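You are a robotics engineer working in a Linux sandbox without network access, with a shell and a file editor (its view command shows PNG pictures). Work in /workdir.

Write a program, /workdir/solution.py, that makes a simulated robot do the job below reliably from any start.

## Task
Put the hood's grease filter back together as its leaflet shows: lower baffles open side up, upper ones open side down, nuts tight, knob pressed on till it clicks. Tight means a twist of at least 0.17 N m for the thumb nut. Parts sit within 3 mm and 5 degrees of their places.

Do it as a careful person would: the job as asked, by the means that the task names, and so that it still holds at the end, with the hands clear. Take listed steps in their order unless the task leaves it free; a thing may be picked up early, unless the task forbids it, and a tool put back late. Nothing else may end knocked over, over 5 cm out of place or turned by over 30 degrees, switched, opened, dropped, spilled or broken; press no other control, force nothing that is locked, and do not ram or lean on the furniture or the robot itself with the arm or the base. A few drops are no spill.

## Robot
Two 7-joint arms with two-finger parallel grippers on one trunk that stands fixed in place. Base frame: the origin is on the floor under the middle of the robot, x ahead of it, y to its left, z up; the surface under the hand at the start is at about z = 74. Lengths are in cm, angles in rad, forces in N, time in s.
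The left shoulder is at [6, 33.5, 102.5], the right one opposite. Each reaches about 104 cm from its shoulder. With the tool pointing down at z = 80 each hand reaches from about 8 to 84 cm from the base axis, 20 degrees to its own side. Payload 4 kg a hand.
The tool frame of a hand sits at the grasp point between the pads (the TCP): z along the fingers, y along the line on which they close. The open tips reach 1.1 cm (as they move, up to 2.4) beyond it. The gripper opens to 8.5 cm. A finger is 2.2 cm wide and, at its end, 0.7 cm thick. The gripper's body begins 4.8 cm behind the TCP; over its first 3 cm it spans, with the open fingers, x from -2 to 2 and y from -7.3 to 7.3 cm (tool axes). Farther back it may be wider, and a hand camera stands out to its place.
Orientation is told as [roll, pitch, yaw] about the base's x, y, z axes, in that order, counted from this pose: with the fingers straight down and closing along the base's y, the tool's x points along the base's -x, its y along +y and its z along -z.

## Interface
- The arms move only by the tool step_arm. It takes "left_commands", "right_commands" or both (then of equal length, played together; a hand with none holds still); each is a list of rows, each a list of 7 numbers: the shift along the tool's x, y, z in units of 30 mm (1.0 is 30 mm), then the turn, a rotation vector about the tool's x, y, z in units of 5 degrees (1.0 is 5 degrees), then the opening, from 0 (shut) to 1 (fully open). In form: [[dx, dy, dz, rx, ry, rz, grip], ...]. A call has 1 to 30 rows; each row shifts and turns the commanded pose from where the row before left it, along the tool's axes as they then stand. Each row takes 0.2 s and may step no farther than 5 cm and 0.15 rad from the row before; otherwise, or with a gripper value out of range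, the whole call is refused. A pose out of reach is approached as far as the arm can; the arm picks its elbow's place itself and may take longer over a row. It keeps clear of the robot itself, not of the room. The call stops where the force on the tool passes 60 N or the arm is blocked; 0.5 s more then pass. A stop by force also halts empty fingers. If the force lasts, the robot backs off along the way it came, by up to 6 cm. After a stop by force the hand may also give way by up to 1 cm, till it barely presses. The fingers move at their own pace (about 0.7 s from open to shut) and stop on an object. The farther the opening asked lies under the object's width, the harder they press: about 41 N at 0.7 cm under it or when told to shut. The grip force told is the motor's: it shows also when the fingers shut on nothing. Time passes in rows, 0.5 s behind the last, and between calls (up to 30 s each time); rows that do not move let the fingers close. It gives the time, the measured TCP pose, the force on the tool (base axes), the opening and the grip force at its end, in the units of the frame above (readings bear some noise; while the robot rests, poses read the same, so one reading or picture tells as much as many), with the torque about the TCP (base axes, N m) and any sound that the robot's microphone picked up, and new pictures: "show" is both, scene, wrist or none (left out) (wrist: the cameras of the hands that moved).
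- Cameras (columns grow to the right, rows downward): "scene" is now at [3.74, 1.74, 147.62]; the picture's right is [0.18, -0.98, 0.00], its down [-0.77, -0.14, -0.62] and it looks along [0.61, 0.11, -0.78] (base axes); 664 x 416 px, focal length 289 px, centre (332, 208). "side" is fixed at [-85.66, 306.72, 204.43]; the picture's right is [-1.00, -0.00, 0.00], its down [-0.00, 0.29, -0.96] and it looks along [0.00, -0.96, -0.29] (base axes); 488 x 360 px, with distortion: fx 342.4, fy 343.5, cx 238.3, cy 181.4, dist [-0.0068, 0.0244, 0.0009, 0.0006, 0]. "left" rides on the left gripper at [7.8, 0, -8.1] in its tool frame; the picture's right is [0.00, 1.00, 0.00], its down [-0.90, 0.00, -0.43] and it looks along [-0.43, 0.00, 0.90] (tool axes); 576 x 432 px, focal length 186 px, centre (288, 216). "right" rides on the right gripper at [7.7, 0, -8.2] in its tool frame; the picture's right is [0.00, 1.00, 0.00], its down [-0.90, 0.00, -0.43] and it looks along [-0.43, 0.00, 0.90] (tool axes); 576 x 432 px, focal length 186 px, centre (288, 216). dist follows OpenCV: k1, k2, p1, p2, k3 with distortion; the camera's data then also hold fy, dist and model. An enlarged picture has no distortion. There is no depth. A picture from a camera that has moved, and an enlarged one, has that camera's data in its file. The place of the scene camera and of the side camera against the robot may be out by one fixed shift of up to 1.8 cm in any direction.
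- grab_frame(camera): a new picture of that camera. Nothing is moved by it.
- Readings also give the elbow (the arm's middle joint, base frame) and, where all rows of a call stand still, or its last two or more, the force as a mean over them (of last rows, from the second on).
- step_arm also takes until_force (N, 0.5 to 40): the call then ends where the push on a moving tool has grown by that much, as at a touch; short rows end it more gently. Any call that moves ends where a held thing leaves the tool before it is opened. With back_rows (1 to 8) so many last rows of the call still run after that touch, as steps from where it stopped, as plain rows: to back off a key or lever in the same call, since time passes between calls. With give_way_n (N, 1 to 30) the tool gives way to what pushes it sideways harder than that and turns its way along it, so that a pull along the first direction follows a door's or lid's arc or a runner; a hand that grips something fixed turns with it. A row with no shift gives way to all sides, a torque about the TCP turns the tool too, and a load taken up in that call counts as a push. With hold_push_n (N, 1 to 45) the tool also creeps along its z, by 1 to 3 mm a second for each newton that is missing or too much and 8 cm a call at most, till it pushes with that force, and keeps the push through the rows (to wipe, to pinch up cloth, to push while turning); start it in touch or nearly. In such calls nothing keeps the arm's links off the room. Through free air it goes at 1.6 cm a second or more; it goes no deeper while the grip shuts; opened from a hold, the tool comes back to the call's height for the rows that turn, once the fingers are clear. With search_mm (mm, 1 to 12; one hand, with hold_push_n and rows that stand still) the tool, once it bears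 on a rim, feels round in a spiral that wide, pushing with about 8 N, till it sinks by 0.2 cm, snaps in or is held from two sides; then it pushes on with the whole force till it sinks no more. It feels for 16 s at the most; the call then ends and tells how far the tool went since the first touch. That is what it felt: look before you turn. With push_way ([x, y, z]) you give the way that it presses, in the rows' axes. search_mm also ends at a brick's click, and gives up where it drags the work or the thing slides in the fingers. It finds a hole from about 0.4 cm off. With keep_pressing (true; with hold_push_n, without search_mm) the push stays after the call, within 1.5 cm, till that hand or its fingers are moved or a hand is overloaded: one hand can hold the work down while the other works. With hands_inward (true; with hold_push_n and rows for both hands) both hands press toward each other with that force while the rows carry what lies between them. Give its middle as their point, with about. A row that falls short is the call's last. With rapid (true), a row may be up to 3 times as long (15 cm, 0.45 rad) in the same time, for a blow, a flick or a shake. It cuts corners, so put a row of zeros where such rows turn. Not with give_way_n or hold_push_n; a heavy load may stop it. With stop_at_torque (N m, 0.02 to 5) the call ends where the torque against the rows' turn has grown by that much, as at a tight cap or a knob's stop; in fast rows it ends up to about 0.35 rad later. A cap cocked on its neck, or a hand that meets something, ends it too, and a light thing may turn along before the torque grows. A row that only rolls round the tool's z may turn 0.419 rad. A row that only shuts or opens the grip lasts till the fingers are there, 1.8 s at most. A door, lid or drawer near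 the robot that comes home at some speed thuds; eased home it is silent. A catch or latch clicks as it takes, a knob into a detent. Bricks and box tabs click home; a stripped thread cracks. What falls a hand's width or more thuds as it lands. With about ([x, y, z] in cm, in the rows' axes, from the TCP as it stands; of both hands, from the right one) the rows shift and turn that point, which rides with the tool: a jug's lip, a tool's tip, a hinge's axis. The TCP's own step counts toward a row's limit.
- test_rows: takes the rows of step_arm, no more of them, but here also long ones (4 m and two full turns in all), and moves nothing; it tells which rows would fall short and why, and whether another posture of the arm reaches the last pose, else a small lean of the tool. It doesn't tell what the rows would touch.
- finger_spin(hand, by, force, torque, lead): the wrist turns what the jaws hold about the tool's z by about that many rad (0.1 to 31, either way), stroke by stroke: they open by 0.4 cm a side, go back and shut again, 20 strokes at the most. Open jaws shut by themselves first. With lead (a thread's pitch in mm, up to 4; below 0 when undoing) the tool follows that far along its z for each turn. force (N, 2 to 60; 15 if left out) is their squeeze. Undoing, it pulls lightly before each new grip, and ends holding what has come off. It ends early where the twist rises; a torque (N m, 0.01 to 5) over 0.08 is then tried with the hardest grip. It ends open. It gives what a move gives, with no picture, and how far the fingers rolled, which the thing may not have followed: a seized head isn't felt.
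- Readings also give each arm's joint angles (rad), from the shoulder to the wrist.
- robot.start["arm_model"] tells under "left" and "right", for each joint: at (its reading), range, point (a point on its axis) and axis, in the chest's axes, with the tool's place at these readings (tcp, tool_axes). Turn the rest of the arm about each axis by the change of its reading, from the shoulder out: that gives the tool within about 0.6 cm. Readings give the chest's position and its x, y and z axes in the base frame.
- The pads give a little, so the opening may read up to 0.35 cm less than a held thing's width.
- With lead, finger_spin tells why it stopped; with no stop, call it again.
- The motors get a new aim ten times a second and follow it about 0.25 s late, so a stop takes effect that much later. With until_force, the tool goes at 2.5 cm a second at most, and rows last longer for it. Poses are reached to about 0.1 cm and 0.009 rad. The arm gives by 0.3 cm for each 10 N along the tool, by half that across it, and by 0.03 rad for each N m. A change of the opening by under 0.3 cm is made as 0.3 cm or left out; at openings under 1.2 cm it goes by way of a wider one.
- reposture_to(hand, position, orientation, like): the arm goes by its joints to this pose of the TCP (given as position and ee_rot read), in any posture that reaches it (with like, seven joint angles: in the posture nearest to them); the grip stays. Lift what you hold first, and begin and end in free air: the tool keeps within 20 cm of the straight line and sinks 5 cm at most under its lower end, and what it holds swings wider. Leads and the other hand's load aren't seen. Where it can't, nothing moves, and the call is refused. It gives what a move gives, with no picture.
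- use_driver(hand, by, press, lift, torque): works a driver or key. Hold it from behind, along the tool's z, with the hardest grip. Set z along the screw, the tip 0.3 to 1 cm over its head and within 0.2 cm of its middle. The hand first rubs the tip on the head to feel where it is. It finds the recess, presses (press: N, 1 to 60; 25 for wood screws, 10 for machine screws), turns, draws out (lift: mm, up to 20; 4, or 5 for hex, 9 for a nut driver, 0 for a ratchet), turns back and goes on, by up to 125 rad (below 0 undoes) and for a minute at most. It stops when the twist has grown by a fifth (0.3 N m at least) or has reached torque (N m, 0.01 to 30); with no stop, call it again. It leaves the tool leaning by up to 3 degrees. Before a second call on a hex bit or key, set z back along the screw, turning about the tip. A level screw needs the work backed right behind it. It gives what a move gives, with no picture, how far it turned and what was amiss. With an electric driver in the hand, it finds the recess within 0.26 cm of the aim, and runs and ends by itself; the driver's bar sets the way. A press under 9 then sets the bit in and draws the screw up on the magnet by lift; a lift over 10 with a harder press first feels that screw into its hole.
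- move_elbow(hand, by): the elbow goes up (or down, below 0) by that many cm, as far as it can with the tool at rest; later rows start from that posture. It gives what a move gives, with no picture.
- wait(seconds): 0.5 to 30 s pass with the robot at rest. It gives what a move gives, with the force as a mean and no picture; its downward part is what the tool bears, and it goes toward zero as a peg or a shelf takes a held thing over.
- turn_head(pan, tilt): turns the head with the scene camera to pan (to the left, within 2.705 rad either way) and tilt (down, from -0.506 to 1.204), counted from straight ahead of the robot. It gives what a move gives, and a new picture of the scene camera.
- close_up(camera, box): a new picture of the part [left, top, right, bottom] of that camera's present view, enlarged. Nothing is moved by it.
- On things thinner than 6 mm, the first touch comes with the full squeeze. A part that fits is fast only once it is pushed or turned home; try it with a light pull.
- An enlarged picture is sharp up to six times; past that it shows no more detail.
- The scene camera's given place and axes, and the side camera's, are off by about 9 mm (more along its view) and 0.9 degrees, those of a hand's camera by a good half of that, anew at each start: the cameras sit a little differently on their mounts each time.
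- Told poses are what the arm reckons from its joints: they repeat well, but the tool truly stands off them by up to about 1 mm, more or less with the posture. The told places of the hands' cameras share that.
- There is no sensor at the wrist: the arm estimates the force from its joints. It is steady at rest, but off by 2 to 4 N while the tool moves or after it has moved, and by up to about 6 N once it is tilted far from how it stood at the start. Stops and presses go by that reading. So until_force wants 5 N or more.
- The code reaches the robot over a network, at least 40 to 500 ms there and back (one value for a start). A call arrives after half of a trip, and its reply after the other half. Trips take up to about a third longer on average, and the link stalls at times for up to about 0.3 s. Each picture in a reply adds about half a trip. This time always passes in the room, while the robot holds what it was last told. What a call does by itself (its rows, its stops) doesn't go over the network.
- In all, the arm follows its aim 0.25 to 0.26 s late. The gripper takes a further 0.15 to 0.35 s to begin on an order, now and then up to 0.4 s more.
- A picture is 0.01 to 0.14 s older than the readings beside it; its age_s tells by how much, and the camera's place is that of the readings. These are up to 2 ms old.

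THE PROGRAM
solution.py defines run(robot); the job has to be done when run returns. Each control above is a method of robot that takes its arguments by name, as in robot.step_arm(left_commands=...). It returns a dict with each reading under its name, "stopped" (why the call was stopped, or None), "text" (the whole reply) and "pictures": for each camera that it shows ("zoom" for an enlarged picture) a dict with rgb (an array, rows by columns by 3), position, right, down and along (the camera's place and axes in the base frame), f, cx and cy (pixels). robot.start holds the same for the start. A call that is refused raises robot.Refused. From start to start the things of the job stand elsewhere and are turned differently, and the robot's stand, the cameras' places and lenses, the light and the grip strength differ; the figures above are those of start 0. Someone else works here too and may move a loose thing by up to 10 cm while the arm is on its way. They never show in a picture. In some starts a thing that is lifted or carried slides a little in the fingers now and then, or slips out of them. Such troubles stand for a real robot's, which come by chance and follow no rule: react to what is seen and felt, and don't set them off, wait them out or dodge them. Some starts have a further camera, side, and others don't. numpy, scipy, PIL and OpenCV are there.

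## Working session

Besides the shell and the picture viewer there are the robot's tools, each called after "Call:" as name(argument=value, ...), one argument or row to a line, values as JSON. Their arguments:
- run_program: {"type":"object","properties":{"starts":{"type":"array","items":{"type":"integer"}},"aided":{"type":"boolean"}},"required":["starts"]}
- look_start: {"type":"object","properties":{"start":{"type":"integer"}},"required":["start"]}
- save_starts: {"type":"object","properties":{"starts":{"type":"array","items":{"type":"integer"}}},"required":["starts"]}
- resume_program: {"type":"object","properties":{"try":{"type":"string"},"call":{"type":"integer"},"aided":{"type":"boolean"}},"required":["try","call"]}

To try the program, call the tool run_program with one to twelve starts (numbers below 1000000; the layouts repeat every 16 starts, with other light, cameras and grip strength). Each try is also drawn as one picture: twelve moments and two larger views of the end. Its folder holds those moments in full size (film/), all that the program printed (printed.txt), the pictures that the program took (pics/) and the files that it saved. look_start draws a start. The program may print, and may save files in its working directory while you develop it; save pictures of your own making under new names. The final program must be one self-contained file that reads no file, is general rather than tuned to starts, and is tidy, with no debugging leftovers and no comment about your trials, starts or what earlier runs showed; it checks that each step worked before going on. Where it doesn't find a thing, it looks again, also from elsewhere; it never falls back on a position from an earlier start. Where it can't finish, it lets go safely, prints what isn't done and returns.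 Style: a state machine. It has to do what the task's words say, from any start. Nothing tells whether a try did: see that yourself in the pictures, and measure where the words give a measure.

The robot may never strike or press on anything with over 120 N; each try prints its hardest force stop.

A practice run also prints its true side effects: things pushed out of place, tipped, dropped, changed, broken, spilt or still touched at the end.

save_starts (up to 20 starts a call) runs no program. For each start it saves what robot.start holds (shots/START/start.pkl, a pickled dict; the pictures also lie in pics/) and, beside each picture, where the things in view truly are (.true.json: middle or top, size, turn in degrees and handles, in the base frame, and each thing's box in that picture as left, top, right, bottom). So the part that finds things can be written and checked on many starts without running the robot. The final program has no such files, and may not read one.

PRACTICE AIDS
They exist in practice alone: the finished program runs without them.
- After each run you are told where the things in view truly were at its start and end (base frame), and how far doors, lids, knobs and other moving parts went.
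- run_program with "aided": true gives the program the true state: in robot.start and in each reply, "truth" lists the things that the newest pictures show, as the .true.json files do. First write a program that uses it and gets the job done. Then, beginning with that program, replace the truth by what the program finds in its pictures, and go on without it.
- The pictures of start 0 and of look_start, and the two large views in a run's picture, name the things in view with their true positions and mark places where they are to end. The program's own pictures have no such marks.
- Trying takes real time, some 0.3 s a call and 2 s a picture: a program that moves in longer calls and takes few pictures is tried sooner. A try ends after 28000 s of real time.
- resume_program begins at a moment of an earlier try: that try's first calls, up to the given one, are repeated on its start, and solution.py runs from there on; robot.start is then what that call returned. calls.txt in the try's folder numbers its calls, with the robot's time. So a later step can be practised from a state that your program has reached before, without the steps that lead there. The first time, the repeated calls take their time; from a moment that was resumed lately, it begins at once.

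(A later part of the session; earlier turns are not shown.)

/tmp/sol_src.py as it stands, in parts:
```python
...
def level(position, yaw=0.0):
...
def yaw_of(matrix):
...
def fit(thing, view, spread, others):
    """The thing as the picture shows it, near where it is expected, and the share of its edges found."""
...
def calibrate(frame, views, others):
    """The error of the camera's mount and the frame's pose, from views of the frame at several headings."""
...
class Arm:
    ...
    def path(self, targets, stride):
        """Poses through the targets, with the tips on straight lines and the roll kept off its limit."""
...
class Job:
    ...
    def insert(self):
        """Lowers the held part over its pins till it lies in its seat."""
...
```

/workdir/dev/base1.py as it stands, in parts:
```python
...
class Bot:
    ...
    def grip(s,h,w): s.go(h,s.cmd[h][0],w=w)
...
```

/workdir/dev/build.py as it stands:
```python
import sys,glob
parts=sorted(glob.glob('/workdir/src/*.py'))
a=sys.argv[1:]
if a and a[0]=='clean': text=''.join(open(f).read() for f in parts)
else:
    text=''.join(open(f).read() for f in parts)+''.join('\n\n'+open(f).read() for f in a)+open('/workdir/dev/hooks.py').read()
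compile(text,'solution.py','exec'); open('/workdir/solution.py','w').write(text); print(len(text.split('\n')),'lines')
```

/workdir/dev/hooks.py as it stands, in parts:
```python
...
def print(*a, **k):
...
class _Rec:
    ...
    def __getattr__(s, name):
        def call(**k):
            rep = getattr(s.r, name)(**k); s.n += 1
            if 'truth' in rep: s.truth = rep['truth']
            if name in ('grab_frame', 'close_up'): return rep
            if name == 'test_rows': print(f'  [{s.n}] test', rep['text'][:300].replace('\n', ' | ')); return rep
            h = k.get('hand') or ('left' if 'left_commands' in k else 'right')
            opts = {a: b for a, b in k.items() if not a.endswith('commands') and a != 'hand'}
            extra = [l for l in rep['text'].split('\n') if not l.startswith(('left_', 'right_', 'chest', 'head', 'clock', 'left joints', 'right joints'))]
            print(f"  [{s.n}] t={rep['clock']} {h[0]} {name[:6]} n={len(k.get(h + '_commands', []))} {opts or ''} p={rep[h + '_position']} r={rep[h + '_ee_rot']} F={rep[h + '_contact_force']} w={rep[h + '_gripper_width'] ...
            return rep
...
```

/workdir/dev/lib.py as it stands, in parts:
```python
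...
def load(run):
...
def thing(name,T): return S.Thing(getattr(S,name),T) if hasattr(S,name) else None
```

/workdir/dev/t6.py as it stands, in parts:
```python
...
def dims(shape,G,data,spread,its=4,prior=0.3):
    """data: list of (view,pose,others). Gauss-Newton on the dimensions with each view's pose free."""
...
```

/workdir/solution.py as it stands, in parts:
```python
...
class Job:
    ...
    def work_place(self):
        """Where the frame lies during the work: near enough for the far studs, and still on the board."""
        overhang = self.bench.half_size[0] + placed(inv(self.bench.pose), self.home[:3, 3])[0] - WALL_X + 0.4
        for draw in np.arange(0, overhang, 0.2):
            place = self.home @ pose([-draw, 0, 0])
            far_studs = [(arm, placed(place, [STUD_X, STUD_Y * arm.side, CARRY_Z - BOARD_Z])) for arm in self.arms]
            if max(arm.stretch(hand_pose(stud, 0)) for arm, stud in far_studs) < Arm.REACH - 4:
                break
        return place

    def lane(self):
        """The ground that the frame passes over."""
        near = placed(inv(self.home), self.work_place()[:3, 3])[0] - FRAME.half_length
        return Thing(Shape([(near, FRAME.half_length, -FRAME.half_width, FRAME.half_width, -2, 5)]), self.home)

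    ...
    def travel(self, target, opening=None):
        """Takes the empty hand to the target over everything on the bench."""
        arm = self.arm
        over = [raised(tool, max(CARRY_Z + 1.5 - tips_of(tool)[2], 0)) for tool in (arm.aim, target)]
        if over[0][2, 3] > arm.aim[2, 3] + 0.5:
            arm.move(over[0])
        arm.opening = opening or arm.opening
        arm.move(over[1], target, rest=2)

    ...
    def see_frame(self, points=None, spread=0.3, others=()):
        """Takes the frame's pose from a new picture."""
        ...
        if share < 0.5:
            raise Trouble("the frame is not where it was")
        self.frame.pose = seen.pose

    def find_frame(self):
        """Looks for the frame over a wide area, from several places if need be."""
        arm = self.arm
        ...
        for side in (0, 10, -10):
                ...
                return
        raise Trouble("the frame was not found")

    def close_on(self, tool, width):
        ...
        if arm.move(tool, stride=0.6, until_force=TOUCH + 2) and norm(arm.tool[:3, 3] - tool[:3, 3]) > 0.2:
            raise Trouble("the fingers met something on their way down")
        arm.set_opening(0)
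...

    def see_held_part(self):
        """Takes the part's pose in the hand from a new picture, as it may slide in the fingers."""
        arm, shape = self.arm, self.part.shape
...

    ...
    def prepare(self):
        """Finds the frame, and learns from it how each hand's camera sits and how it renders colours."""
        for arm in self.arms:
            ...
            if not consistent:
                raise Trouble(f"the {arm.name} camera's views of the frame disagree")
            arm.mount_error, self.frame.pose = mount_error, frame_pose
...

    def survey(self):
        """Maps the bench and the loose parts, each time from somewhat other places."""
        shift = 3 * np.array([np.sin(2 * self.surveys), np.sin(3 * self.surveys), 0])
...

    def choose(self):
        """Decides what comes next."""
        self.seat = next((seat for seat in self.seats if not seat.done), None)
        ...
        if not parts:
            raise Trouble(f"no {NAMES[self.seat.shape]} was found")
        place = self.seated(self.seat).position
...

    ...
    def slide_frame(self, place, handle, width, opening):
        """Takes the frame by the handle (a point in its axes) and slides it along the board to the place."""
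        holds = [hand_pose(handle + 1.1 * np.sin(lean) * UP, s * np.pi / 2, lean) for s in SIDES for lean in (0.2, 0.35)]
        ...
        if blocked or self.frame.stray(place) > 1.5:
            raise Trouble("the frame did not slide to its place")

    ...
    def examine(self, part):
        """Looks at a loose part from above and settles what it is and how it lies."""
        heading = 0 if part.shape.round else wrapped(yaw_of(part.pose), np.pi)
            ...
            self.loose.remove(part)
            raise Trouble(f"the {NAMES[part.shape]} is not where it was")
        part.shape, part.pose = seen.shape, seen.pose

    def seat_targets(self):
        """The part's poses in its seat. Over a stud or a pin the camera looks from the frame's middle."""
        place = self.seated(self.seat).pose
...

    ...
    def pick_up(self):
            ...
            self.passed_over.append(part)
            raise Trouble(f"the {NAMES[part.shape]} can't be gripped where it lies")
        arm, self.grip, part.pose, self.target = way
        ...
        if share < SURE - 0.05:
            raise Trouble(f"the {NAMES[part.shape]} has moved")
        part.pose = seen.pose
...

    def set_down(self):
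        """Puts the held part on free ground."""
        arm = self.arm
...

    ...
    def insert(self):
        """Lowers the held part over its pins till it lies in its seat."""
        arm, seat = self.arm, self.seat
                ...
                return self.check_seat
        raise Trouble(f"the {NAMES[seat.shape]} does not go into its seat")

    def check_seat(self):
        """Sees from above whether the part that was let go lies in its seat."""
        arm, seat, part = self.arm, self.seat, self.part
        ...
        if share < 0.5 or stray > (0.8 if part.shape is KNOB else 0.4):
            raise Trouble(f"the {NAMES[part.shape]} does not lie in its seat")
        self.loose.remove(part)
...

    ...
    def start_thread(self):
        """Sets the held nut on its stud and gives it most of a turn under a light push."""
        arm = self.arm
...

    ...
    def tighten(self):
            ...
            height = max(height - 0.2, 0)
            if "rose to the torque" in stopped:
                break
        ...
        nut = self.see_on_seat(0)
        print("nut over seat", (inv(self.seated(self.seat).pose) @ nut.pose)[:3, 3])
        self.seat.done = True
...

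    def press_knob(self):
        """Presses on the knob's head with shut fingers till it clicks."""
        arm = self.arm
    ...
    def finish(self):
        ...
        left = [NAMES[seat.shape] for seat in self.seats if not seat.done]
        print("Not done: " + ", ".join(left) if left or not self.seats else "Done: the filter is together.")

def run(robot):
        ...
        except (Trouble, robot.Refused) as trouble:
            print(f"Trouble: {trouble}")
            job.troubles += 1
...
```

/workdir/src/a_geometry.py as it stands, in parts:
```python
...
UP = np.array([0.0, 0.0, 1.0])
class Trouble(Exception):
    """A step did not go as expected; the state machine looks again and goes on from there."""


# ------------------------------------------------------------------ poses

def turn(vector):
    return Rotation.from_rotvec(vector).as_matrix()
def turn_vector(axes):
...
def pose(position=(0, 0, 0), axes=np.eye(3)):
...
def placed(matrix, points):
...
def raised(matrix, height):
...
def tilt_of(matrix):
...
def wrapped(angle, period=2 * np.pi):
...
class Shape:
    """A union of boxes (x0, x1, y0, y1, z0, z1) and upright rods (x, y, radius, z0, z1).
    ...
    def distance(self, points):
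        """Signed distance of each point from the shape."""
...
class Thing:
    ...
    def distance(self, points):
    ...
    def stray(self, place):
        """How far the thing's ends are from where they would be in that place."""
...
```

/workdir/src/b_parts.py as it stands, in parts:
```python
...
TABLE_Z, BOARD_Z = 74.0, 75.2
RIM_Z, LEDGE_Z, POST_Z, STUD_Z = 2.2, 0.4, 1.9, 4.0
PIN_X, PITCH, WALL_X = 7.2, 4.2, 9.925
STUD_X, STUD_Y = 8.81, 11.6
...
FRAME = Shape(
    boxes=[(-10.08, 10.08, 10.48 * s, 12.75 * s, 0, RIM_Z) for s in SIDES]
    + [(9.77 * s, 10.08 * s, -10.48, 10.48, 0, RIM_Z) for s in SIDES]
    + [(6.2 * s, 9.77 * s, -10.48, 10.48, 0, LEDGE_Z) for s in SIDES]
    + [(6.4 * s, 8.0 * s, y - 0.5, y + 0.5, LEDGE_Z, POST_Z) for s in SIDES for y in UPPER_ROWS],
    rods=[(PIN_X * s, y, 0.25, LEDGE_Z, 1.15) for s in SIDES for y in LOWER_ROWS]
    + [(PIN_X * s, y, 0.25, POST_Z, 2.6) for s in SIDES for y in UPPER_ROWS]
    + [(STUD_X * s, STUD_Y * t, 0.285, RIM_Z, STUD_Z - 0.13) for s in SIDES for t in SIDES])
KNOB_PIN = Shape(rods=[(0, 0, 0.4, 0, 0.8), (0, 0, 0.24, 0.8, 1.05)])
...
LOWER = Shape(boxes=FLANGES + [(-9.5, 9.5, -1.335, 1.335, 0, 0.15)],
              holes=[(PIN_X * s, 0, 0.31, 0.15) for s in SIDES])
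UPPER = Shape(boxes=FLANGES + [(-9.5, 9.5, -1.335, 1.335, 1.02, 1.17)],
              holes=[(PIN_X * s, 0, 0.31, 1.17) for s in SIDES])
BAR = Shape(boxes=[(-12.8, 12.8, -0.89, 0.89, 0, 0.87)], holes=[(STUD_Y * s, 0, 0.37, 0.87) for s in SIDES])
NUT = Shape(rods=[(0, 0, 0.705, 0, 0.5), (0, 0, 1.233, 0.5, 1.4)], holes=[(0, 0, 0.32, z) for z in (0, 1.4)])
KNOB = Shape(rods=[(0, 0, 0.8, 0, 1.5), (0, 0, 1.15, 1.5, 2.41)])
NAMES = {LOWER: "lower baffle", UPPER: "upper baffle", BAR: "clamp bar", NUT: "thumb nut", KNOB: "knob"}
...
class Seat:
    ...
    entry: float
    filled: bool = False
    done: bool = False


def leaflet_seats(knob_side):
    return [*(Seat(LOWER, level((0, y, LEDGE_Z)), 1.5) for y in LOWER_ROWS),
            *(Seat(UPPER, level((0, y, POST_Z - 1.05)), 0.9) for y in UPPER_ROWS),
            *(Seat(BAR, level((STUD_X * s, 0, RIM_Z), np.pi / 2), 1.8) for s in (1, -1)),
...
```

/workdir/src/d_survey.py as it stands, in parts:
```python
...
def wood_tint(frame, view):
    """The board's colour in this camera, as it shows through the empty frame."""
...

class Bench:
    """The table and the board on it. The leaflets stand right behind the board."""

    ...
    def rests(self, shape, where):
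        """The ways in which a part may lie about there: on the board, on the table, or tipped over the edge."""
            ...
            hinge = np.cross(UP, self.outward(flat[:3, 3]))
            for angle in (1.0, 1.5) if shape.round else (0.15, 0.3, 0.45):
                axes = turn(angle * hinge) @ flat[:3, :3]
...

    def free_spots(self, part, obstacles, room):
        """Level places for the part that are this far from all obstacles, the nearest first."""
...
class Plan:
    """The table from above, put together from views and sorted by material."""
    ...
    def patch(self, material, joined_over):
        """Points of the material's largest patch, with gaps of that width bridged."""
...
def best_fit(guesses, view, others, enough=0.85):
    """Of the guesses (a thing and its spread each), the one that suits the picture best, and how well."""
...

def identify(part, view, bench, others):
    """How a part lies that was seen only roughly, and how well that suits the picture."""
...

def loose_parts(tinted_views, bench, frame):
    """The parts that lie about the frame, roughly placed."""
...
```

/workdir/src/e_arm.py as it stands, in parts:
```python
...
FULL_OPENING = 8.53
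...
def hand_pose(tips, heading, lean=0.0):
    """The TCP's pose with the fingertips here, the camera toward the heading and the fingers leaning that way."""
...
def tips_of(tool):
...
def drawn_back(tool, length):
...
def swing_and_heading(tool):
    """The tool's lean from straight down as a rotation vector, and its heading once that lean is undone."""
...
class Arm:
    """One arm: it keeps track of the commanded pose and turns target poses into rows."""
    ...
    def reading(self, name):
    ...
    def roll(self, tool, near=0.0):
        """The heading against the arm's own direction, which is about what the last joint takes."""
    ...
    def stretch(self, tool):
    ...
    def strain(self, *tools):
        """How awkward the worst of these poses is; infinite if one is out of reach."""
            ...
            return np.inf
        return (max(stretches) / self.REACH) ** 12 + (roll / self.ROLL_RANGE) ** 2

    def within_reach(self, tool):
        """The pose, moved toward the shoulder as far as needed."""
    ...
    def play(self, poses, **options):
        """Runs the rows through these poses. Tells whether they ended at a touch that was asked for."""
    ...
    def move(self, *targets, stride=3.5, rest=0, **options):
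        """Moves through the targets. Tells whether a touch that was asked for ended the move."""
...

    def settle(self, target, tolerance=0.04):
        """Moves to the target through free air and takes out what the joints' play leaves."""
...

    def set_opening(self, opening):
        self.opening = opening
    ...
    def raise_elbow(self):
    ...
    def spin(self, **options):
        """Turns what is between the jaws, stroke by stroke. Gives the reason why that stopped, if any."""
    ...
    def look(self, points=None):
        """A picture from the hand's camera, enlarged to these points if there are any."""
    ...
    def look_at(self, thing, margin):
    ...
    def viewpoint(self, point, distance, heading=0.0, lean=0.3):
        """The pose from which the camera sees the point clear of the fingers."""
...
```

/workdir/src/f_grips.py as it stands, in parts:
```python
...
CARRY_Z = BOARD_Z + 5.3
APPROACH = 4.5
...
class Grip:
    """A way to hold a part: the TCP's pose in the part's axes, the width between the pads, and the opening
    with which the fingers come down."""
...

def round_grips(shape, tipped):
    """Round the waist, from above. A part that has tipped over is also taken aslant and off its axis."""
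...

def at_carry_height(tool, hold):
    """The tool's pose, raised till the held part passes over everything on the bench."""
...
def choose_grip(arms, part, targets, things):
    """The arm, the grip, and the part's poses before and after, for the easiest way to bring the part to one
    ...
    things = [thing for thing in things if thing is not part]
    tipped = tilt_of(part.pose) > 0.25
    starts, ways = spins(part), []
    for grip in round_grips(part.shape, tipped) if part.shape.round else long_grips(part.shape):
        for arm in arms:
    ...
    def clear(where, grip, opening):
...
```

View /workdir/pics/a.png

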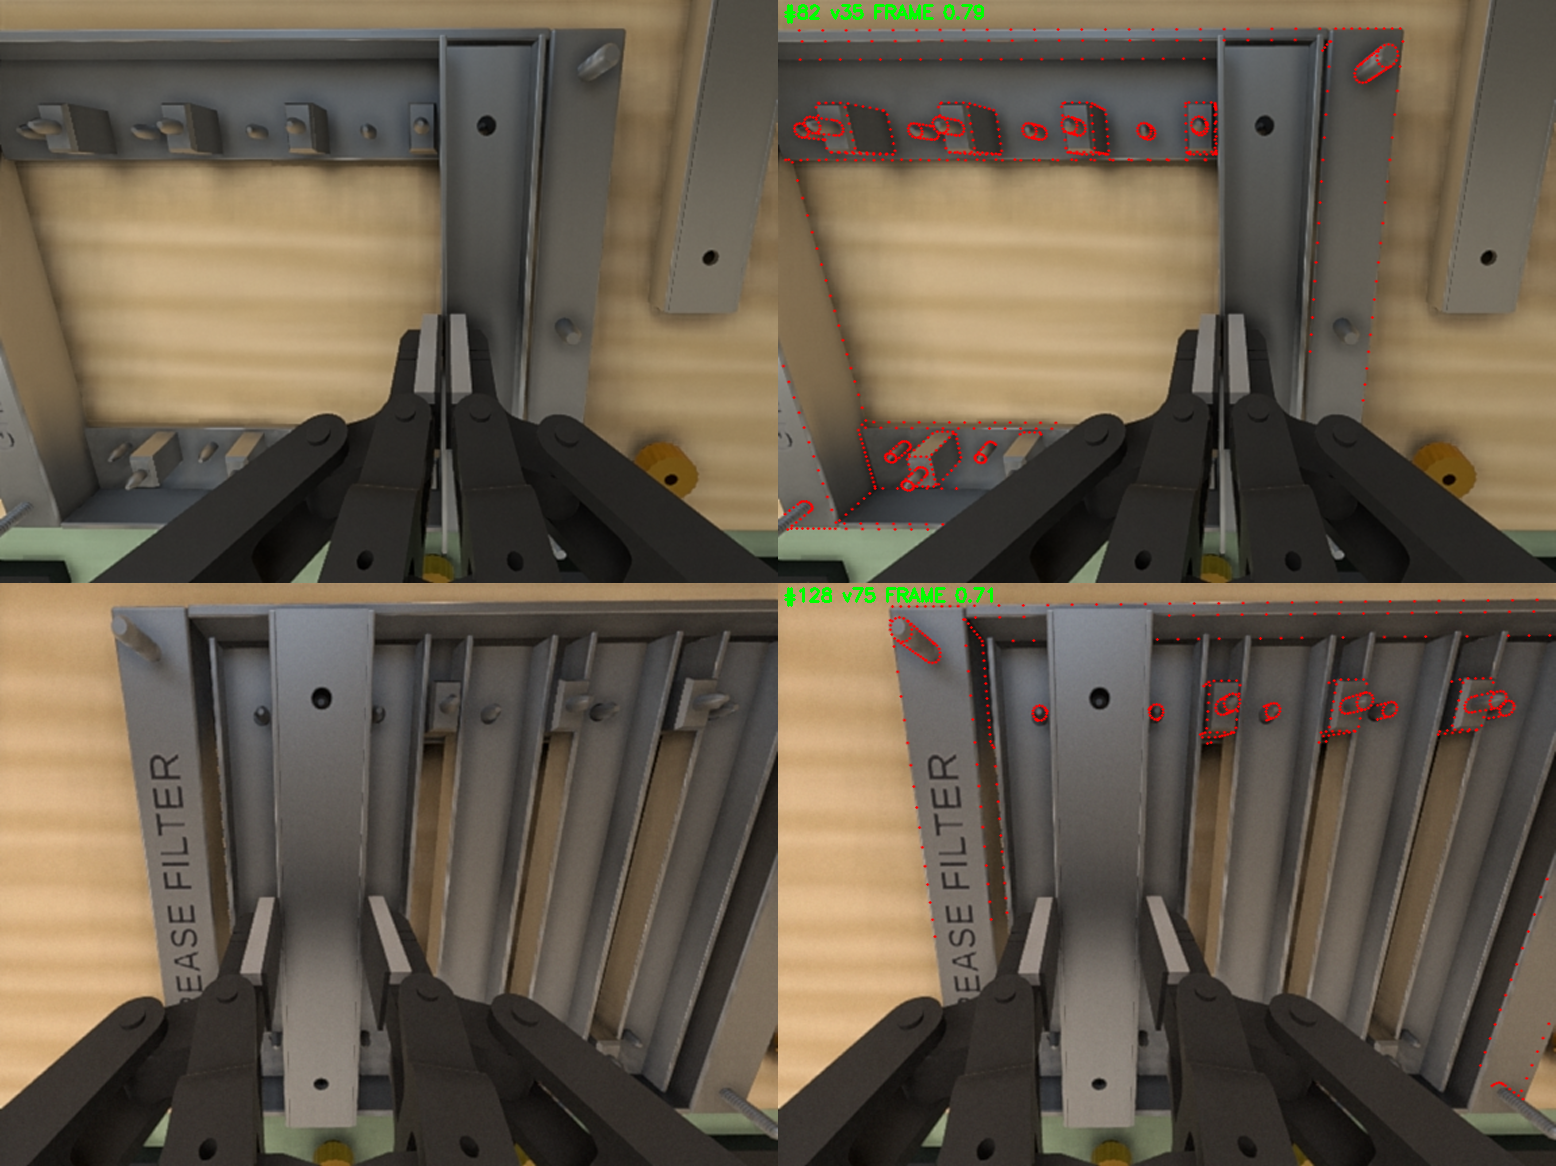

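```bash
cd /workdir && cat > /tmp/t10.py <<'E'
import sys; sys.path.insert(0,'/workdir/dev')
from t6 import *
V,F=load('012_start3')
data=[]
for f in F:
    if f['shape']=='FRAME' and f['view']>=28 and f['view']<62:
        v=V[f['view']]; v.camera=f['camera']
        data.append((v,S.level([*f['result'][:2,3],75.2],S.yaw_of(f['result'])),[t for t in (thing(n,T) for n,T in f['others']) if t]))
G2=dict(A=10.08,B=12.75,H=2.2,Bi=10.48,Ai=9.77,L=6.2,zl=.4,zp=2.0,px=7.2,p=4.2,pw=.5,pl=.8,sx=8.81,sy=11.6,sr=.285,sz=3.87,kx=0,ky=11.6)
g,d=dims(shape,G2,data[::2],(.1,.1,.03,.002,.002,.004),its=3)
for v,T,_ in d: print(six(T))
E
python3 /tmp/t10.py
```

```text
{'A': 10.075, 'B': 12.743, 'H': 2.244, 'Bi': 10.432, 'Ai': 9.768, 'L': 6.204, 'zl': 0.459, 'zp': 2.017, 'px': 7.199, 'p': 4.194, 'pw': 0.49, 'pl': 0.795, 'sx': 8.813, 'sy': 11.605, 'sr': 0.298, 'sz': 3.904, 'kx': 0.003, 'ky': 11.612}
[70.482  1.521 75.2    0.001 -0.    -0.002]
[60.384  1.531 75.192  0.    -0.    -0.004]
[60.392  1.542 75.199 -0.     0.001 -0.005]
[60.365  1.522 75.189 -0.001  0.    -0.003]
[60.393  1.528 75.159 -0.002 -0.    -0.004]
[60.374  1.541 75.176 -0.001  0.    -0.005]
[60.378  1.545 75.193 -0.001  0.    -0.005]
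```

```bash
cd /workdir && python3 - <<'E'
def sub(p,*pairs):
    s=open(p).read()
    for a,b in zip(pairs[::2],pairs[1::2]):
        assert s.count(a)==1,(p,a,s.count(a)); s=s.replace(a,b)
    open(p,'w').write(s)
sub('src/b_parts.py',"2.2, 0.4, 1.9, 4.0","2.23, 0.45, 2.03, 4.02","(-10.08, 10.08, 10.48 * s, 12.75 * s","(-10.08, 10.08, 10.45 * s, 12.75 * s",
 "10.08 * s, -10.48, 10.48","10.08 * s, -10.45, 10.45","9.77 * s, -10.48, 10.48","9.77 * s, -10.45, 10.45",
 "0.25, LEDGE_Z, 1.15)","0.23, LEDGE_Z, 1.1)","0.25, POST_Z, 2.6)","0.23, POST_Z, 2.65)","0.285, RIM_Z","0.29, RIM_Z",
 "LEDGE_Z)), 1.5)","LEDGE_Z)), 1.6)","POST_Z - 1.05)), 0.9)","POST_Z - 1.0)), 0.9)")
sub('src/a_geometry.py','''goes on from there."""
''','''goes on from there."""


class Lost(Trouble):
    """A thing is not where it was thought to be, so the bench has to be surveyed again."""
''')
s=open('src/e_arm.py').read()
a,b=s.index("    def settle("),s.index("    def set_opening(")
s=s[:a]+'''    def settle(self, target):
        """Moves to the target through free air, and corrects the aim if it has drifted."""
        self.move(target, stride=1.5, rest=1)
        shift, twist = tips_of(self.tool) - tips_of(target), turn_vector(self.tool @ inv(target))
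        if abs(shift).max() > 0.07 or abs(twist).max() > 0.007:
            self.aim = self.tool
            self.play([target] * 2)

'''+s[b:]
s=s.replace('''        return (max(stretches) / self.REACH) ** 12 + (roll / self.ROLL_RANGE) ** 2
''','''        crossing = max(0, *(-self.side * tool[1, 3] for tool in tools))
        return (max(stretches) / self.REACH) ** 12 + (roll / self.ROLL_RANGE) ** 4 + crossing / 15
''')
open('src/e_arm.py','w').write(s)
s=open('src/f_grips.py').read()
a,b=s.index("def round_grips("),s.index("def at_carry_height(")
s=s[:a]+'''def round_grips(shape, tipped=False):
    """Round the waist, from above. A part that has tipped over is also taken aslant and off its axis."""
    leans = (0, -0.25, -0.5, 0.25, 0.5, 0.8, 1.05) if tipped else (0,)
    shifts = (0, 0.35, -0.35, 0.7, -0.7) if tipped else (0,)
    depths = [(0.6 if shape is NUT else 0.8, 0), (0.35, 0.8)]
    for lean, shift, (depth, cost), room in itertools.product(leans, shifts, depths, (1.3, 0.7)):
        hold = hand_pose((0, 0, shape.height - 0.45), 0, lean) @ pose([shift, 0, depth])
        width = 2 * shape.half_width
        yield Grip(hold, width, width + room, cost + abs(shift) + abs(lean) + 1.3 - room)


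def is_tipped(part):
    return part.shape.round and tilt_of(part.pose) > 0.25


def spins(part):
    """The poses that mean the same for a part that is alike when turned about its own axis."""
    if part.shape.round and not is_tipped(part):
        return [level(part.position, yaw) for yaw in np.arange(16) * np.pi / 8]
    uphill = np.arctan2(part.pose[2, 1], part.pose[2, 0]) if part.shape.round else 0
    return [part.pose @ level((0, 0, 0), uphill + yaw) for yaw in (0, np.pi)]


'''+s[b:]
s=s.replace('''    tipped = tilt_of(part.pose) > 0.25
''','').replace("round_grips(part.shape, tipped)","round_grips(part.shape, is_tipped(part))")
open('src/f_grips.py','w').write(s)

s=open('src/d_survey.py').read()
a,b=s.index("def identify("),s.index("def loose_parts(")
s=s[:a]+'''def usual_guesses(shape, where, bench):
    """The part lying about there on the bench, right way up or tipped over the board's edge."""
    for rest in bench.rests(shape, where):
        tipped = tilt_of(rest) > 0.1
        if shape.round:
            spread = (0.7, 0.7, 0.6, 0.2, 0.2, 0) if tipped else (0.8, 0.8, 0.08, 0, 0, 0)
        else:
            spread = (0.7, 0.5, 0.2, 0.06, 0.02, 0.04) if tipped else (0.7, 0.5, 0.08, 0.005, 0.005, 0.04)
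        yield Thing(shape, rest), spread


def fallen_guesses(shape, where, bench):
    """The part lying about there as it may after a fall: on other things, on its side or upside down."""
    ground = bench.rests(shape, where)[0]
    if not shape.round:
        for height in (0.3, 1.3, 2.3, 3.3):
            yield Thing(shape, raised(ground, height)), (1.2, 1.2, 0.4, 0.12, 0.06, 0.12)
        return
    postures = [(0, 0), (0, np.pi), *((bearing, tilt) for bearing in np.arange(6) * np.pi / 3 for tilt in (0.8, 1.5))]
    for bearing, tilt in postures:
        yield Thing(shape, tipped_over(shape, ground, turn(bearing * UP)[:, 1] * tilt)), (1, 1, 1, 0.25, 0.25, 0)


def identify(part, view, bench, others, guesses=usual_guesses):
    """What a part is and how it lies that was seen only roughly, and how well that suits the picture."""
    if part.shape not in (LOWER, UPPER):
        return best_fit(guesses(part.shape, part.pose, bench), view, others)
    # An open channel shows all the edges of a closed back and more, so a near tie means open side up.
    lower, upper = (best_fit(guesses(shape, part.pose, bench), view, others) for shape in (LOWER, UPPER))
    return lower if lower[1] > upper[1] - 0.06 else upper


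'''+s[b:]
a,b=s.index("            for angle in (1.0, 1.5) if shape.round"),s.index("    def free_spots(")
s=s[:a]+'''            rests += [tipped_over(shape, raised(flat, TABLE_Z - BOARD_Z), angle * hinge)
                      for angle in ((1.0, 1.5) if shape.round else (0.15, 0.3, 0.45))]
        return rests

'''+s[b:]
s=s.replace('''class Bench:
''','''def tipped_over(shape, upright, tip):
    """The pose of a part that is turned about its middle by this rotation vector and rests on the same ground."""
    axes = turn(tip) @ upright[:3, :3]
    position = upright[:3, 3] - axes[:, 2] * shape.height / 2
    return pose((*position[:2], upright[2, 3] - (shape.points @ axes[2]).min()), axes)


class Bench:
''')
open('src/d_survey.py','w').write(s)
E
cat > src/g_job.py <<'E'
# ------------------------------------------------------------------ the job

NUT_TORQUE = 0.24
KNOB_FORCES = (36, 45)
TOUCH = 7
SURE, FAIR = 0.72, 0.55
MOST_TROUBLES, MOST_STATES = 25, 300


class Job:
    """The state machine. Each state is a method that returns the next state, or raises Trouble."""

    def __init__(self, robot):
        self.arms = [Arm(robot, name) for name in ("left", "right")]
        self.arm = self.arms[0]
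        self.frame = self.home = self.bench = self.knob_side = None
        self.seats, self.loose, self.tried = [], [], []
        self.surveys = self.troubles = 0
        self.surveyed = False
        # The part in work, its seat (None while it is only moved aside), its poses before and after,
        # the planned grip, and the TCP's pose in the part's axes while the part is held.
        self.part = self.seat = self.origin = self.target = self.grip = self.hold = None

    # -------------------------------------------------------------- what is where

    def seated(self, seat):
        return Thing(seat.shape, self.frame.pose @ seat.place)

    def assembly(self, but=None):
        pin = Thing(KNOB_PIN, self.frame.pose @ level((0, STUD_Y * self.knob_side, RIM_Z)))
        return [self.frame, pin, *(self.seated(seat) for seat in self.seats if seat.filled and seat is not but)]

    def screens(self, thing):
        """What may hide some of the thing from a camera."""
        things = [*self.assembly(), *(part for part in self.loose if not part.shape.round)]
        near = (other for other in things if other.distance([thing.position])[0] < thing.shape.radius + 4)
        return [self.bench.board, *(other for other in near if other is not thing)]

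    def obstacles(self):
        return [self.bench.surroundings, self.bench.board, *self.assembly(), *self.loose]

    def work_place(self):
        """Where the frame lies during the work: near enough for the far studs, and still on the board."""
        room = self.bench.half_size[0] + placed(inv(self.bench.pose), self.home[:3, 3])[0] - WALL_X
        for draw in np.arange(0, room + 0.4, 0.2):
            place = self.home @ pose([-draw, 0, 0])
            far_studs = [(arm, placed(place, [STUD_X, STUD_Y * arm.side, CARRY_Z - BOARD_Z])) for arm in self.arms]
            if max(arm.stretch(hand_pose(stud, 0)) for arm, stud in far_studs) < Arm.REACH - 4:
                break
        return place

    def lane(self):
        """The ground that the frame passes over."""
        near = placed(inv(self.home), self.work_place()[:3, 3])[0] - FRAME.half_length
        return Thing(Shape([(near, FRAME.half_length, -FRAME.half_width, FRAME.half_width, -2, 5)]), self.home)

    def inward(self):
        """The way from the seat to the frame's middle, in the frame's axes."""
        return np.arctan2(-self.seat.place[1, 3], -self.seat.place[0, 3])

    def height_over_seat(self):
        return (inv(self.target) @ self.arm.tool @ inv(self.hold))[2, 3]

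    # -------------------------------------------------------------- moves that several states use

    def use(self, arm):
        if arm is not self.arm:
            self.park(self.arm)
        self.arm = arm

    def park(self, arm):
        arm.move(raised(arm.aim, max(CARRY_Z + 3 - tips_of(arm.aim)[2], 0)), hand_pose((35, 37 * arm.side, 104), 0))

    def travel(self, target, opening):
        """Takes the empty hand to the target over everything on the bench."""
        arm = self.arm
        over = [raised(tool, max(CARRY_Z + 1.5 - tips_of(tool)[2], 0)) for tool in (arm.aim, target)]
        if over[0][2, 3] > arm.aim[2, 3] + 2:
            arm.move(over[0])
        arm.opening = opening
        arm.move(*over, target, rest=2)

    def carry(self, target):
        """Lifts the held part and takes it over the target."""
        self.arm.move(at_carry_height(self.arm.aim, self.hold), stride=1.2)
        self.arm.move(at_carry_height(target @ self.hold, self.hold), stride=2.5, rest=2)

    def reach_round(self, tool):
        """Brings the open fingers down along their own axis."""
        arm = self.arm
        arm.settle(drawn_back(tool, 1.8))
        if arm.move(tool, stride=0.6, until_force=TOUCH + 2) and norm(arm.tool[:3, 3] - tool[:3, 3]) > 0.25:
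            raise Trouble("the fingers met something on their way down")

    def close_on(self, tool, width):
        self.reach_round(tool)
        self.arm.set_opening(0)
        if not max(width - 0.45, width / 3) < self.arm.width < width + 0.25:
            raise Trouble(f"the fingers hold {self.arm.width} cm, not {width:.1f} cm")

    def lower_onto(self, target):
        """Lowers the held part till it is at the target or touches something."""
        self.arm.move(raised(target, -0.25) @ self.hold, stride=0.25, until_force=TOUCH)

    def let_go(self):
        self.part.pose, self.hold = self.arm.tool @ inv(self.hold), None
        self.arm.set_opening(self.grip.release)

    # -------------------------------------------------------------- looks that several states use

    def find_frame(self):
        """Looks for the frame over a wide area, from several places if need be."""
        arm = self.arm
        expected = self.frame.position if self.frame else np.array([68, 0, BOARD_Z])
        for side in (0, 10, -10):
            self.travel(arm.viewpoint(expected + [0, side, 0], 36, lean=0.25), FULL_OPENING)
            seeds = [expected + [x, y, 0] for y in (0, 9, -9, 18, -18) for x in (3, -3, 9, -9)]
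            guesses = [(Thing(FRAME, level((*seed[:2], BOARD_Z))), (3, 3, 0, 0, 0, 0.08)) for seed in seeds]
            seen, share = best_fit(guesses, arm.look(), [], enough=0.62)
            if share > 0.45:
                self.frame = seen
                return
        raise Lost("the frame was not found")

    def see_frame(self, around=None, spread=0.3):
        """Takes the frame's pose from a new picture, of its whole or of the part around a point."""
        points = self.frame.points()
        view = self.arm.look(points if around is None else points[norm(points - around, axis=1) < 14])
        expected = Thing(FRAME, level((*self.frame.position[:2], BOARD_Z), yaw_of(self.frame.pose)))
        seen, share = fit(expected, view, (spread, spread, 0.05, 0.002, 0.002, spread / 20), self.screens(self.frame))
        if share < 0.5:
            raise Lost("the frame is not where it was")
        self.frame.pose = seen.pose

    def see_held_part(self):
        """Takes the part's pose in the hand from a new picture, as it may slide in the fingers."""
        arm, shape = self.arm, self.part.shape
        expected = Thing(shape, arm.tool @ inv(self.hold))
        spreads = ([(0.12, 0.05, 0.15, 0.005, 0.02, 0), (0.4, 0.05, 0.4, 0.005, 0.15, 0)] if shape.round else
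                   [(0.2, 0.06, 0.12, 0.005, 0.012, 0.006), (0.8, 0.1, 0.4, 0.01, 0.1, 0.01)])
        seen, share = best_fit([(expected, spread) for spread in spreads], arm.look_at(expected, 0.5), [], SURE)
        if share < FAIR:
            raise Trouble(f"the {NAMES[shape]} is not as it was taken")
        self.part.pose, self.hold = seen.pose, inv(seen.pose) @ arm.tool

    def aim_at_seat(self):
        """Looks at the held part and at the frame, and renews the target from that."""
        self.see_held_part()
        in_frame = inv(self.frame.pose) @ self.target
        self.see_frame(around=self.part.position)
        self.target = self.frame.pose @ in_frame

    def examine(self, part):
        """Looks at a loose part from above and settles what it is and how it lies."""
        heading = 0 if part.shape.round else wrapped(yaw_of(part.pose), np.pi)
        self.use(max(self.arms, key=lambda arm: arm.side * part.position[1] + 15 * (arm is self.arm)))
        self.travel(self.arm.viewpoint(part.position, 19 if part.shape.round else 23, heading, 0.15), 5)
        view, others = self.arm.look_at(part, 2.2), self.screens(part)
        seen, share = identify(part, view, self.bench, others)
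        if share < SURE:
            fallen = identify(part, view, self.bench, others, fallen_guesses)
            seen, share = fallen if fallen[1] > share + 0.05 else (seen, share)
        if share < (SURE + FAIR) / 2:
            self.loose.remove(part)
            raise Lost(f"the {NAMES[part.shape]} is not where it was")
        part.shape, part.pose = seen.shape, seen.pose

    def see_over_seat(self):
        """The nut or the knob that was left on its seat, and its height over that seat."""
        seat = self.seat
        place = self.seated(seat).pose
        tools = [hand_pose(place[:3, 3] + (seat.shape.height + 1.6) * UP, self.inward() + aside)
                 for aside in (0, 0.5, -0.5, 1, -1)]
        arm, tool = min(itertools.product(self.arms, tools),
                        key=lambda way: way[0].strain(way[1]) + (way[0] is not self.arm))
        self.use(arm)
        self.travel(tool, 2 * seat.shape.half_width + 1.3)
        self.see_frame(around=place[:3, 3], spread=0.6)
        expected = Thing(seat.shape, raised(self.seated(seat).pose, 0.2))
        seen, share = fit(expected, arm.look_at(expected, 0.8), (0.1, 0.1, 0.3, 0.03, 0.03, 0), self.assembly(but=seat))
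        offset = (inv(self.seated(seat).pose) @ seen.pose)[:3, 3]
        print("over seat", offset.round(2), round(tilt_of(seen.pose), 3))
        if share < FAIR or norm(offset[:2]) > 0.35:
            seat.filled = False
            self.loose.append(seen)
            raise Trouble(f"the {NAMES[seat.shape]} has left its seat")
        return seen, offset[2]

    # -------------------------------------------------------------- states: getting to know the bench

    def prepare(self):
        """Finds the frame, and learns from it how each hand's camera sits and how it renders colours."""
        for arm in self.arms:
            arm.raise_elbow()
        self.park(next(arm for arm in self.arms if arm is not self.arm))
        self.find_frame()
        for arm in self.arms:
            self.use(arm)
            views = []
            for heading, lean in ((0, 0.4), (1.3 * arm.side, 0.1), (-1.3 * arm.side, 0.3), (0, 0)):
                self.travel(arm.viewpoint(self.frame.position, 25 + self.troubles, heading, lean), FULL_OPENING)
                views.append(arm.look(self.frame.points()))
            mount_error, frame_pose, consistent = calibrate(self.frame, views, [])
            if not consistent:
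                raise Trouble(f"the {arm.name} camera's views of the frame disagree")
            arm.mount_error, self.frame.pose = mount_error, frame_pose
            for view in views:
                view.camera = view.told @ mount_error
            arm.wood_tint = wood_tint(self.frame, views[0])
        pins = {side: Thing(KNOB_PIN, self.frame.pose @ level((0, STUD_Y * side, RIM_Z))) for side in SIDES}
        self.knob_side = max(SIDES, key=lambda side: sum(
            fit(pins[side], view, (0.03, 0.03, 0, 0, 0, 0), [self.frame])[1] for view in views))
        self.home = level((*self.frame.position[:2], BOARD_Z), yaw_of(self.frame.pose))
        self.seats = leaflet_seats(self.knob_side)
        return self.survey

    def survey(self):
        """Maps the bench and the loose parts, each time from somewhat other places."""
        if self.surveys:
            self.find_frame()
        shift = 3 * np.array([np.sin(2 * self.surveys), np.sin(3 * self.surveys), 0])
        self.surveys += 1
        views = []
        for arm in sorted(self.arms, key=lambda arm: arm is not self.arm):
            self.use(arm)
            for x, y, lean in ((-6, 28, 0.25), (-27, 22, 0.05)):
                station = self.home[:3, 3] + [x, y * arm.side, 26] + shift
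                self.travel(arm.within_reach(hand_pose(station, 0, lean)), FULL_OPENING)
                views.append((arm.look(), arm.wood_tint))
        if not self.bench:
            plan = Plan(views)
            self.bench = Bench(plan.patch("wood", 0.75), plan.patch("table", 4))
        on_frame = [part for part in self.loose if (abs(placed(inv(self.frame.pose), part.position))[:2] < (11, 14)).all()]
        self.loose, self.surveyed = on_frame + loose_parts(views, self.bench, self.frame), True
        print("loose", [(NAMES[part.shape][:7], part.position.round(1).tolist()) for part in self.loose])
        return self.choose

    def choose(self):
        """Decides what comes next."""
        if not self.surveyed:
            return self.survey
        self.seat = next((seat for seat in self.seats if not seat.done), None)
        if not self.seat:
            return self.return_frame
        if self.seat.filled:
            return self.check_nut if self.seat.shape is NUT else self.press_knob
        if not any(seat.filled for seat in self.seats) and self.frame.stray(self.work_place()) > 1.5:
            lane, self.seat = self.lane(), None
            self.part = next((part for part in self.loose if lane.distance(part.points()).min() < 1.2), None)
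            return self.pick_up if self.part else self.draw_frame
        parts = [part for part in self.loose if part.shape is self.seat.shape]
        if not parts:
            raise Lost(f"no {NAMES[self.seat.shape]} was found")
        place = self.seated(self.seat).position
        self.part = min(parts, key=lambda part: (self.frame.distance([part.position])[0] > 6.5,
                                                 self.tried.count(part), norm(part.position - place)))
        return self.pick_up

    # -------------------------------------------------------------- states: moving the frame

    def slide_frame(self, place, handle, width):
        """Takes the frame by the handle (a point in its axes) and slides it along the board to the place."""
        holds = [hand_pose(handle + 1.1 * np.sin(lean) * UP, side * np.pi / 2, lean)
                 for side in SIDES for lean in (0.2, 0.35)]
        arm, hold = min(itertools.product(self.arms, holds),
                        key=lambda way: way[0].strain(self.frame.pose @ way[1], place @ way[1]))
        self.use(arm)
        self.travel(drawn_back(self.frame.pose @ hold, APPROACH + 2), width + 1.4)
        self.see_frame(spread=0.6)
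        self.close_on(self.frame.pose @ hold, width)
        goal = place @ hold
        blocked = arm.move(raised(goal, arm.aim[2, 3] - goal[2, 3]), stride=0.5, until_force=30)
        self.frame.pose = arm.tool @ inv(hold)
        arm.set_opening(width + 1.4)
        arm.move(drawn_back(arm.aim, APPROACH + 2), rest=2)
        self.see_frame(spread=0.8)
        if self.frame.stray(place) > 1.5:
            raise (Lost if blocked else Trouble)("the frame did not slide to its place")

    def draw_frame(self):
        self.slide_frame(self.work_place(), np.array([-WALL_X, 0, 0.9]), 0.35)
        return self.choose

    def return_frame(self):
        self.slide_frame(self.home, np.array([-STUD_X, 0, RIM_Z + 0.25]), 2 * BAR.half_width)
        return self.finish

    # -------------------------------------------------------------- states: moving a part

    def seat_targets(self):
        """The part's poses in its seat. Over a stud or a pin the camera looks from the frame's middle."""
        place = self.seated(self.seat).pose
        if not self.seat.shape.round:
            return [(0, place @ level((0, 0, 0), yaw)) for yaw in (0, np.pi)]
        return [(abs(aside), place @ level((0, 0, 0), self.inward() + aside)) for aside in (0, 0.5, -0.5, 1, -1)]

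    def aside_targets(self):
        """The part's poses on free ground near by, where both arms reach a small part."""
        obstacles = [thing for thing in (self.lane(), *self.assembly(), *self.loose) if thing is not self.part]
        worst = max if self.part.shape.round else min
        spots = sorted(self.bench.free_spots(self.part, obstacles, room=3),
                       key=lambda spot: worst(arm.stretch(hand_pose(spot[:3, 3], 0)) for arm in self.arms) > 66)
        yaws = np.arange(8) * np.pi / 4 if self.part.shape.round else (0, np.pi)
        return [(0.2 * k, spot @ level((0, 0, 0), yaw)) for k, spot in enumerate(spots[:12:4]) for yaw in yaws]

    def pick_up(self):
        """Takes the part and carries it over its seat or, if it can't go there as it lies, over free ground."""
        part = self.part
        self.examine(part)
        if self.seat and part.shape is not self.seat.shape:
            return self.choose
        self.tried.append(part)
        way = None
        if self.seat and not is_tipped(part):
            way = choose_grip(self.arms, part, self.seat_targets(), self.obstacles())
        if not way:
            self.seat, way = None, choose_grip(self.arms, part, self.aside_targets(), self.obstacles())
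        if not way:
            raise Trouble(f"the {NAMES[part.shape]} can't be gripped where it lies")
        arm, self.grip, part.pose, self.target = way
        print("grip", NAMES[part.shape], arm.name, round(self.grip.cost, 2), self.grip.width, self.target[:3, 3].round(1))
        self.use(arm)
        self.travel(drawn_back(part.pose @ self.grip.hold, APPROACH), self.grip.opening)
        tipping = 0.04 if tilt_of(part.pose) > 0.05 else 0.003
        spread = (0.3, 0.3, 0.08 + 4 * tipping, tipping, tipping, 0 if part.shape.round else 0.015)
        seen, share = fit(part, arm.look_at(part, 0.8), spread, self.screens(part))
        if share < FAIR:
            raise Trouble(f"the {NAMES[part.shape]} has moved")
        self.origin = part.pose = seen.pose
        self.close_on(part.pose @ self.grip.hold, self.grip.width)
        self.hold = self.grip.hold
        self.carry(self.target)
        if not self.seat:
            return self.set_down
        return self.start_thread if part.shape is NUT else self.insert

    def set_down(self):
        """Puts the held part on free ground."""
        self.see_held_part()
        self.arm.move(raised(self.target, 1) @ self.hold, stride=1.5)
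        self.lower_onto(self.target)
        self.let_go()
        self.arm.move(drawn_back(self.arm.aim, 3), stride=1.5)
        return self.choose

    def insert(self):
        """Lowers the held part over its pins till it lies in its seat."""
        arm, seat = self.arm, self.seat
        self.aim_at_seat()
        for _ in range(4):
            arm.settle(raised(self.target, seat.entry + 0.35) @ self.hold)
            self.aim_at_seat()
            arm.settle(raised(self.target, seat.entry + 0.15) @ self.hold)
            self.lower_onto(self.target)
            print("height", round(self.height_over_seat(), 2))
            if self.height_over_seat() < (0.6 if seat.shape is KNOB else 0.3):
                self.let_go()
                return self.check_seat
        raise Trouble(f"the {NAMES[seat.shape]} does not go into its seat")

    def check_seat(self):
        """Sees from above whether the part that was let go lies in its seat."""
        arm, seat, part = self.arm, self.seat, self.part
        arm.move(raised(arm.aim, 4), stride=1.5, rest=2)
        if part.shape is not KNOB:
            in_frame = inv(self.frame.pose) @ self.target
            self.see_frame()
            expected = Thing(part.shape, self.frame.pose @ in_frame)
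            seen, share = fit(expected, arm.look_at(part, 1), (0.2, 0.2, 0.25, 0.02, 0.03, 0.02), self.assembly())
            part.pose = seen.pose
            print("stray", round(seen.stray(expected.pose), 2), share)
            if share < FAIR or seen.stray(expected.pose) > 0.45:
                raise Trouble(f"the {NAMES[part.shape]} does not lie in its seat")
            seat.done = True
        self.loose.remove(part)
        seat.filled = True
        return self.choose

    # -------------------------------------------------------------- states: making things fast

    def start_thread(self):
        """Sets the held nut on its stud and gives it most of a turn under a light push."""
        arm = self.arm
        self.aim_at_seat()
        self.target = self.target @ level((0, 0, 0), 2.3 - arm.roll(arm.aim))
        arm.move(at_carry_height(self.target @ self.hold, self.hold))
        arm.settle(raised(self.target, self.seat.entry + 0.2) @ self.hold)
        arm.move(self.target @ self.hold, stride=0.15, until_force=TOUCH - 1)
        print("height", round(self.height_over_seat(), 2))
        for _ in range(2):
            nut = arm.aim @ inv(self.hold)
            arm.play([nut @ level((0, 0, 0), -angle) @ self.hold for angle in 0.14 * np.arange(1, 18)], hold_push_n=5)
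        print("height", round(self.height_over_seat(), 2))
        self.hold, self.seat.filled = None, True
        self.loose.remove(self.part)
        return self.tighten

    def tighten(self):
        """Spins the nut between the fingers down till it takes the torque."""
        for _ in range(4):
            stopped = self.arm.spin(by=31, force=15, torque=NUT_TORQUE, lead=1)
            self.seat.forced = "rose to the torque" in stopped
            if stopped:
                break
        self.arm.set_opening(2 * NUT.half_width + 1.3)
        return self.check_nut

    def check_nut(self):
        """A nut is tight if it took the torque and lies on the bar. If not, the fingers go round it again."""
        nut, height = self.see_over_seat()
        if self.seat.forced and height < 0.22:
            self.seat.done = True
            return self.choose
        self.reach_round(level(nut.position, swing_and_heading(self.arm.aim)[1]) @ next(round_grips(NUT)).hold)
        return self.tighten

    def press_knob(self):
        """Presses on the knob's head with shut fingers till it clicks."""
        knob, height = self.see_over_seat()
        if self.seat.forced and height < 0.22:
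            self.seat.done = True
            return self.choose
        arm = self.arm
        arm.opening = 0
        arm.settle(hand_pose(placed(knob.pose, [0, 0, KNOB.height + 0.9]), swing_and_heading(arm.aim)[1]))
        for force in KNOB_FORCES:
            arm.play([arm.aim] * 20, hold_push_n=force)
            if "heard" in arm.reply["text"]:
                break
        self.seat.forced = True
        arm.move(raised(arm.aim, 2), stride=1)
        return self.press_knob

    # -------------------------------------------------------------- states: trouble and the end

    def recover(self):
        """Gets the hand clear. A part that is still held goes back to where it was taken from."""
        arm = self.arm
        if self.hold is not None:
            if arm.width > self.grip.width / 2:
                self.carry(self.origin)
                self.lower_onto(self.origin)
            self.let_go()
        if arm.opening < arm.width + 0.1 and arm.width < 5 and arm.reading("grip_force") > 5:
            arm.set_opening(max(arm.width + 0.6, 1.25))
        if tips_of(arm.aim)[2] < CARRY_Z:
            arm.move(drawn_back(arm.aim, 4), stride=1.5)
        return self.choose if self.seats else self.prepare

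    def finish(self):
        self.park(self.arm)
        left = [NAMES[seat.shape] for seat in self.seats if not seat.done]
        print("Not done: " + ", ".join(left) if left or not self.seats else "Done: the filter is together.")


def run(robot):
    job = Job(robot)
    state = job.prepare
    for _ in range(MOST_STATES):
        try:
            print("state", state.__name__)
            state = state()
        except (Trouble, robot.Refused) as trouble:
            print(f"Trouble: {trouble}")
            job.troubles += 1
            job.surveyed &= not isinstance(trouble, Lost)
            state = job.recover if job.troubles < 6 else None
        if not state:
            return
E
sed -i 's/    filled: bool = False\n    done/XX/' src/b_parts.py && python3 - <<'E'
p='/workdir/src/b_parts.py'; s=open(p).read()
s=s.replace("    filled: bool = False\n","    filled: bool = False\n    forced: bool = False\n"); open(p,'w').write(s)
E
cat > dev/x2.py <<'E'
_seats = leaflet_seats
def leaflet_seats(side):
    seats = [s for s in _seats(side) if s.shape not in (LOWER, UPPER)]
    return seats[:3] + seats[5:]
E
python3 dev/build.py dev/x2.py; nproc
```

```text
1414 lines
2
```

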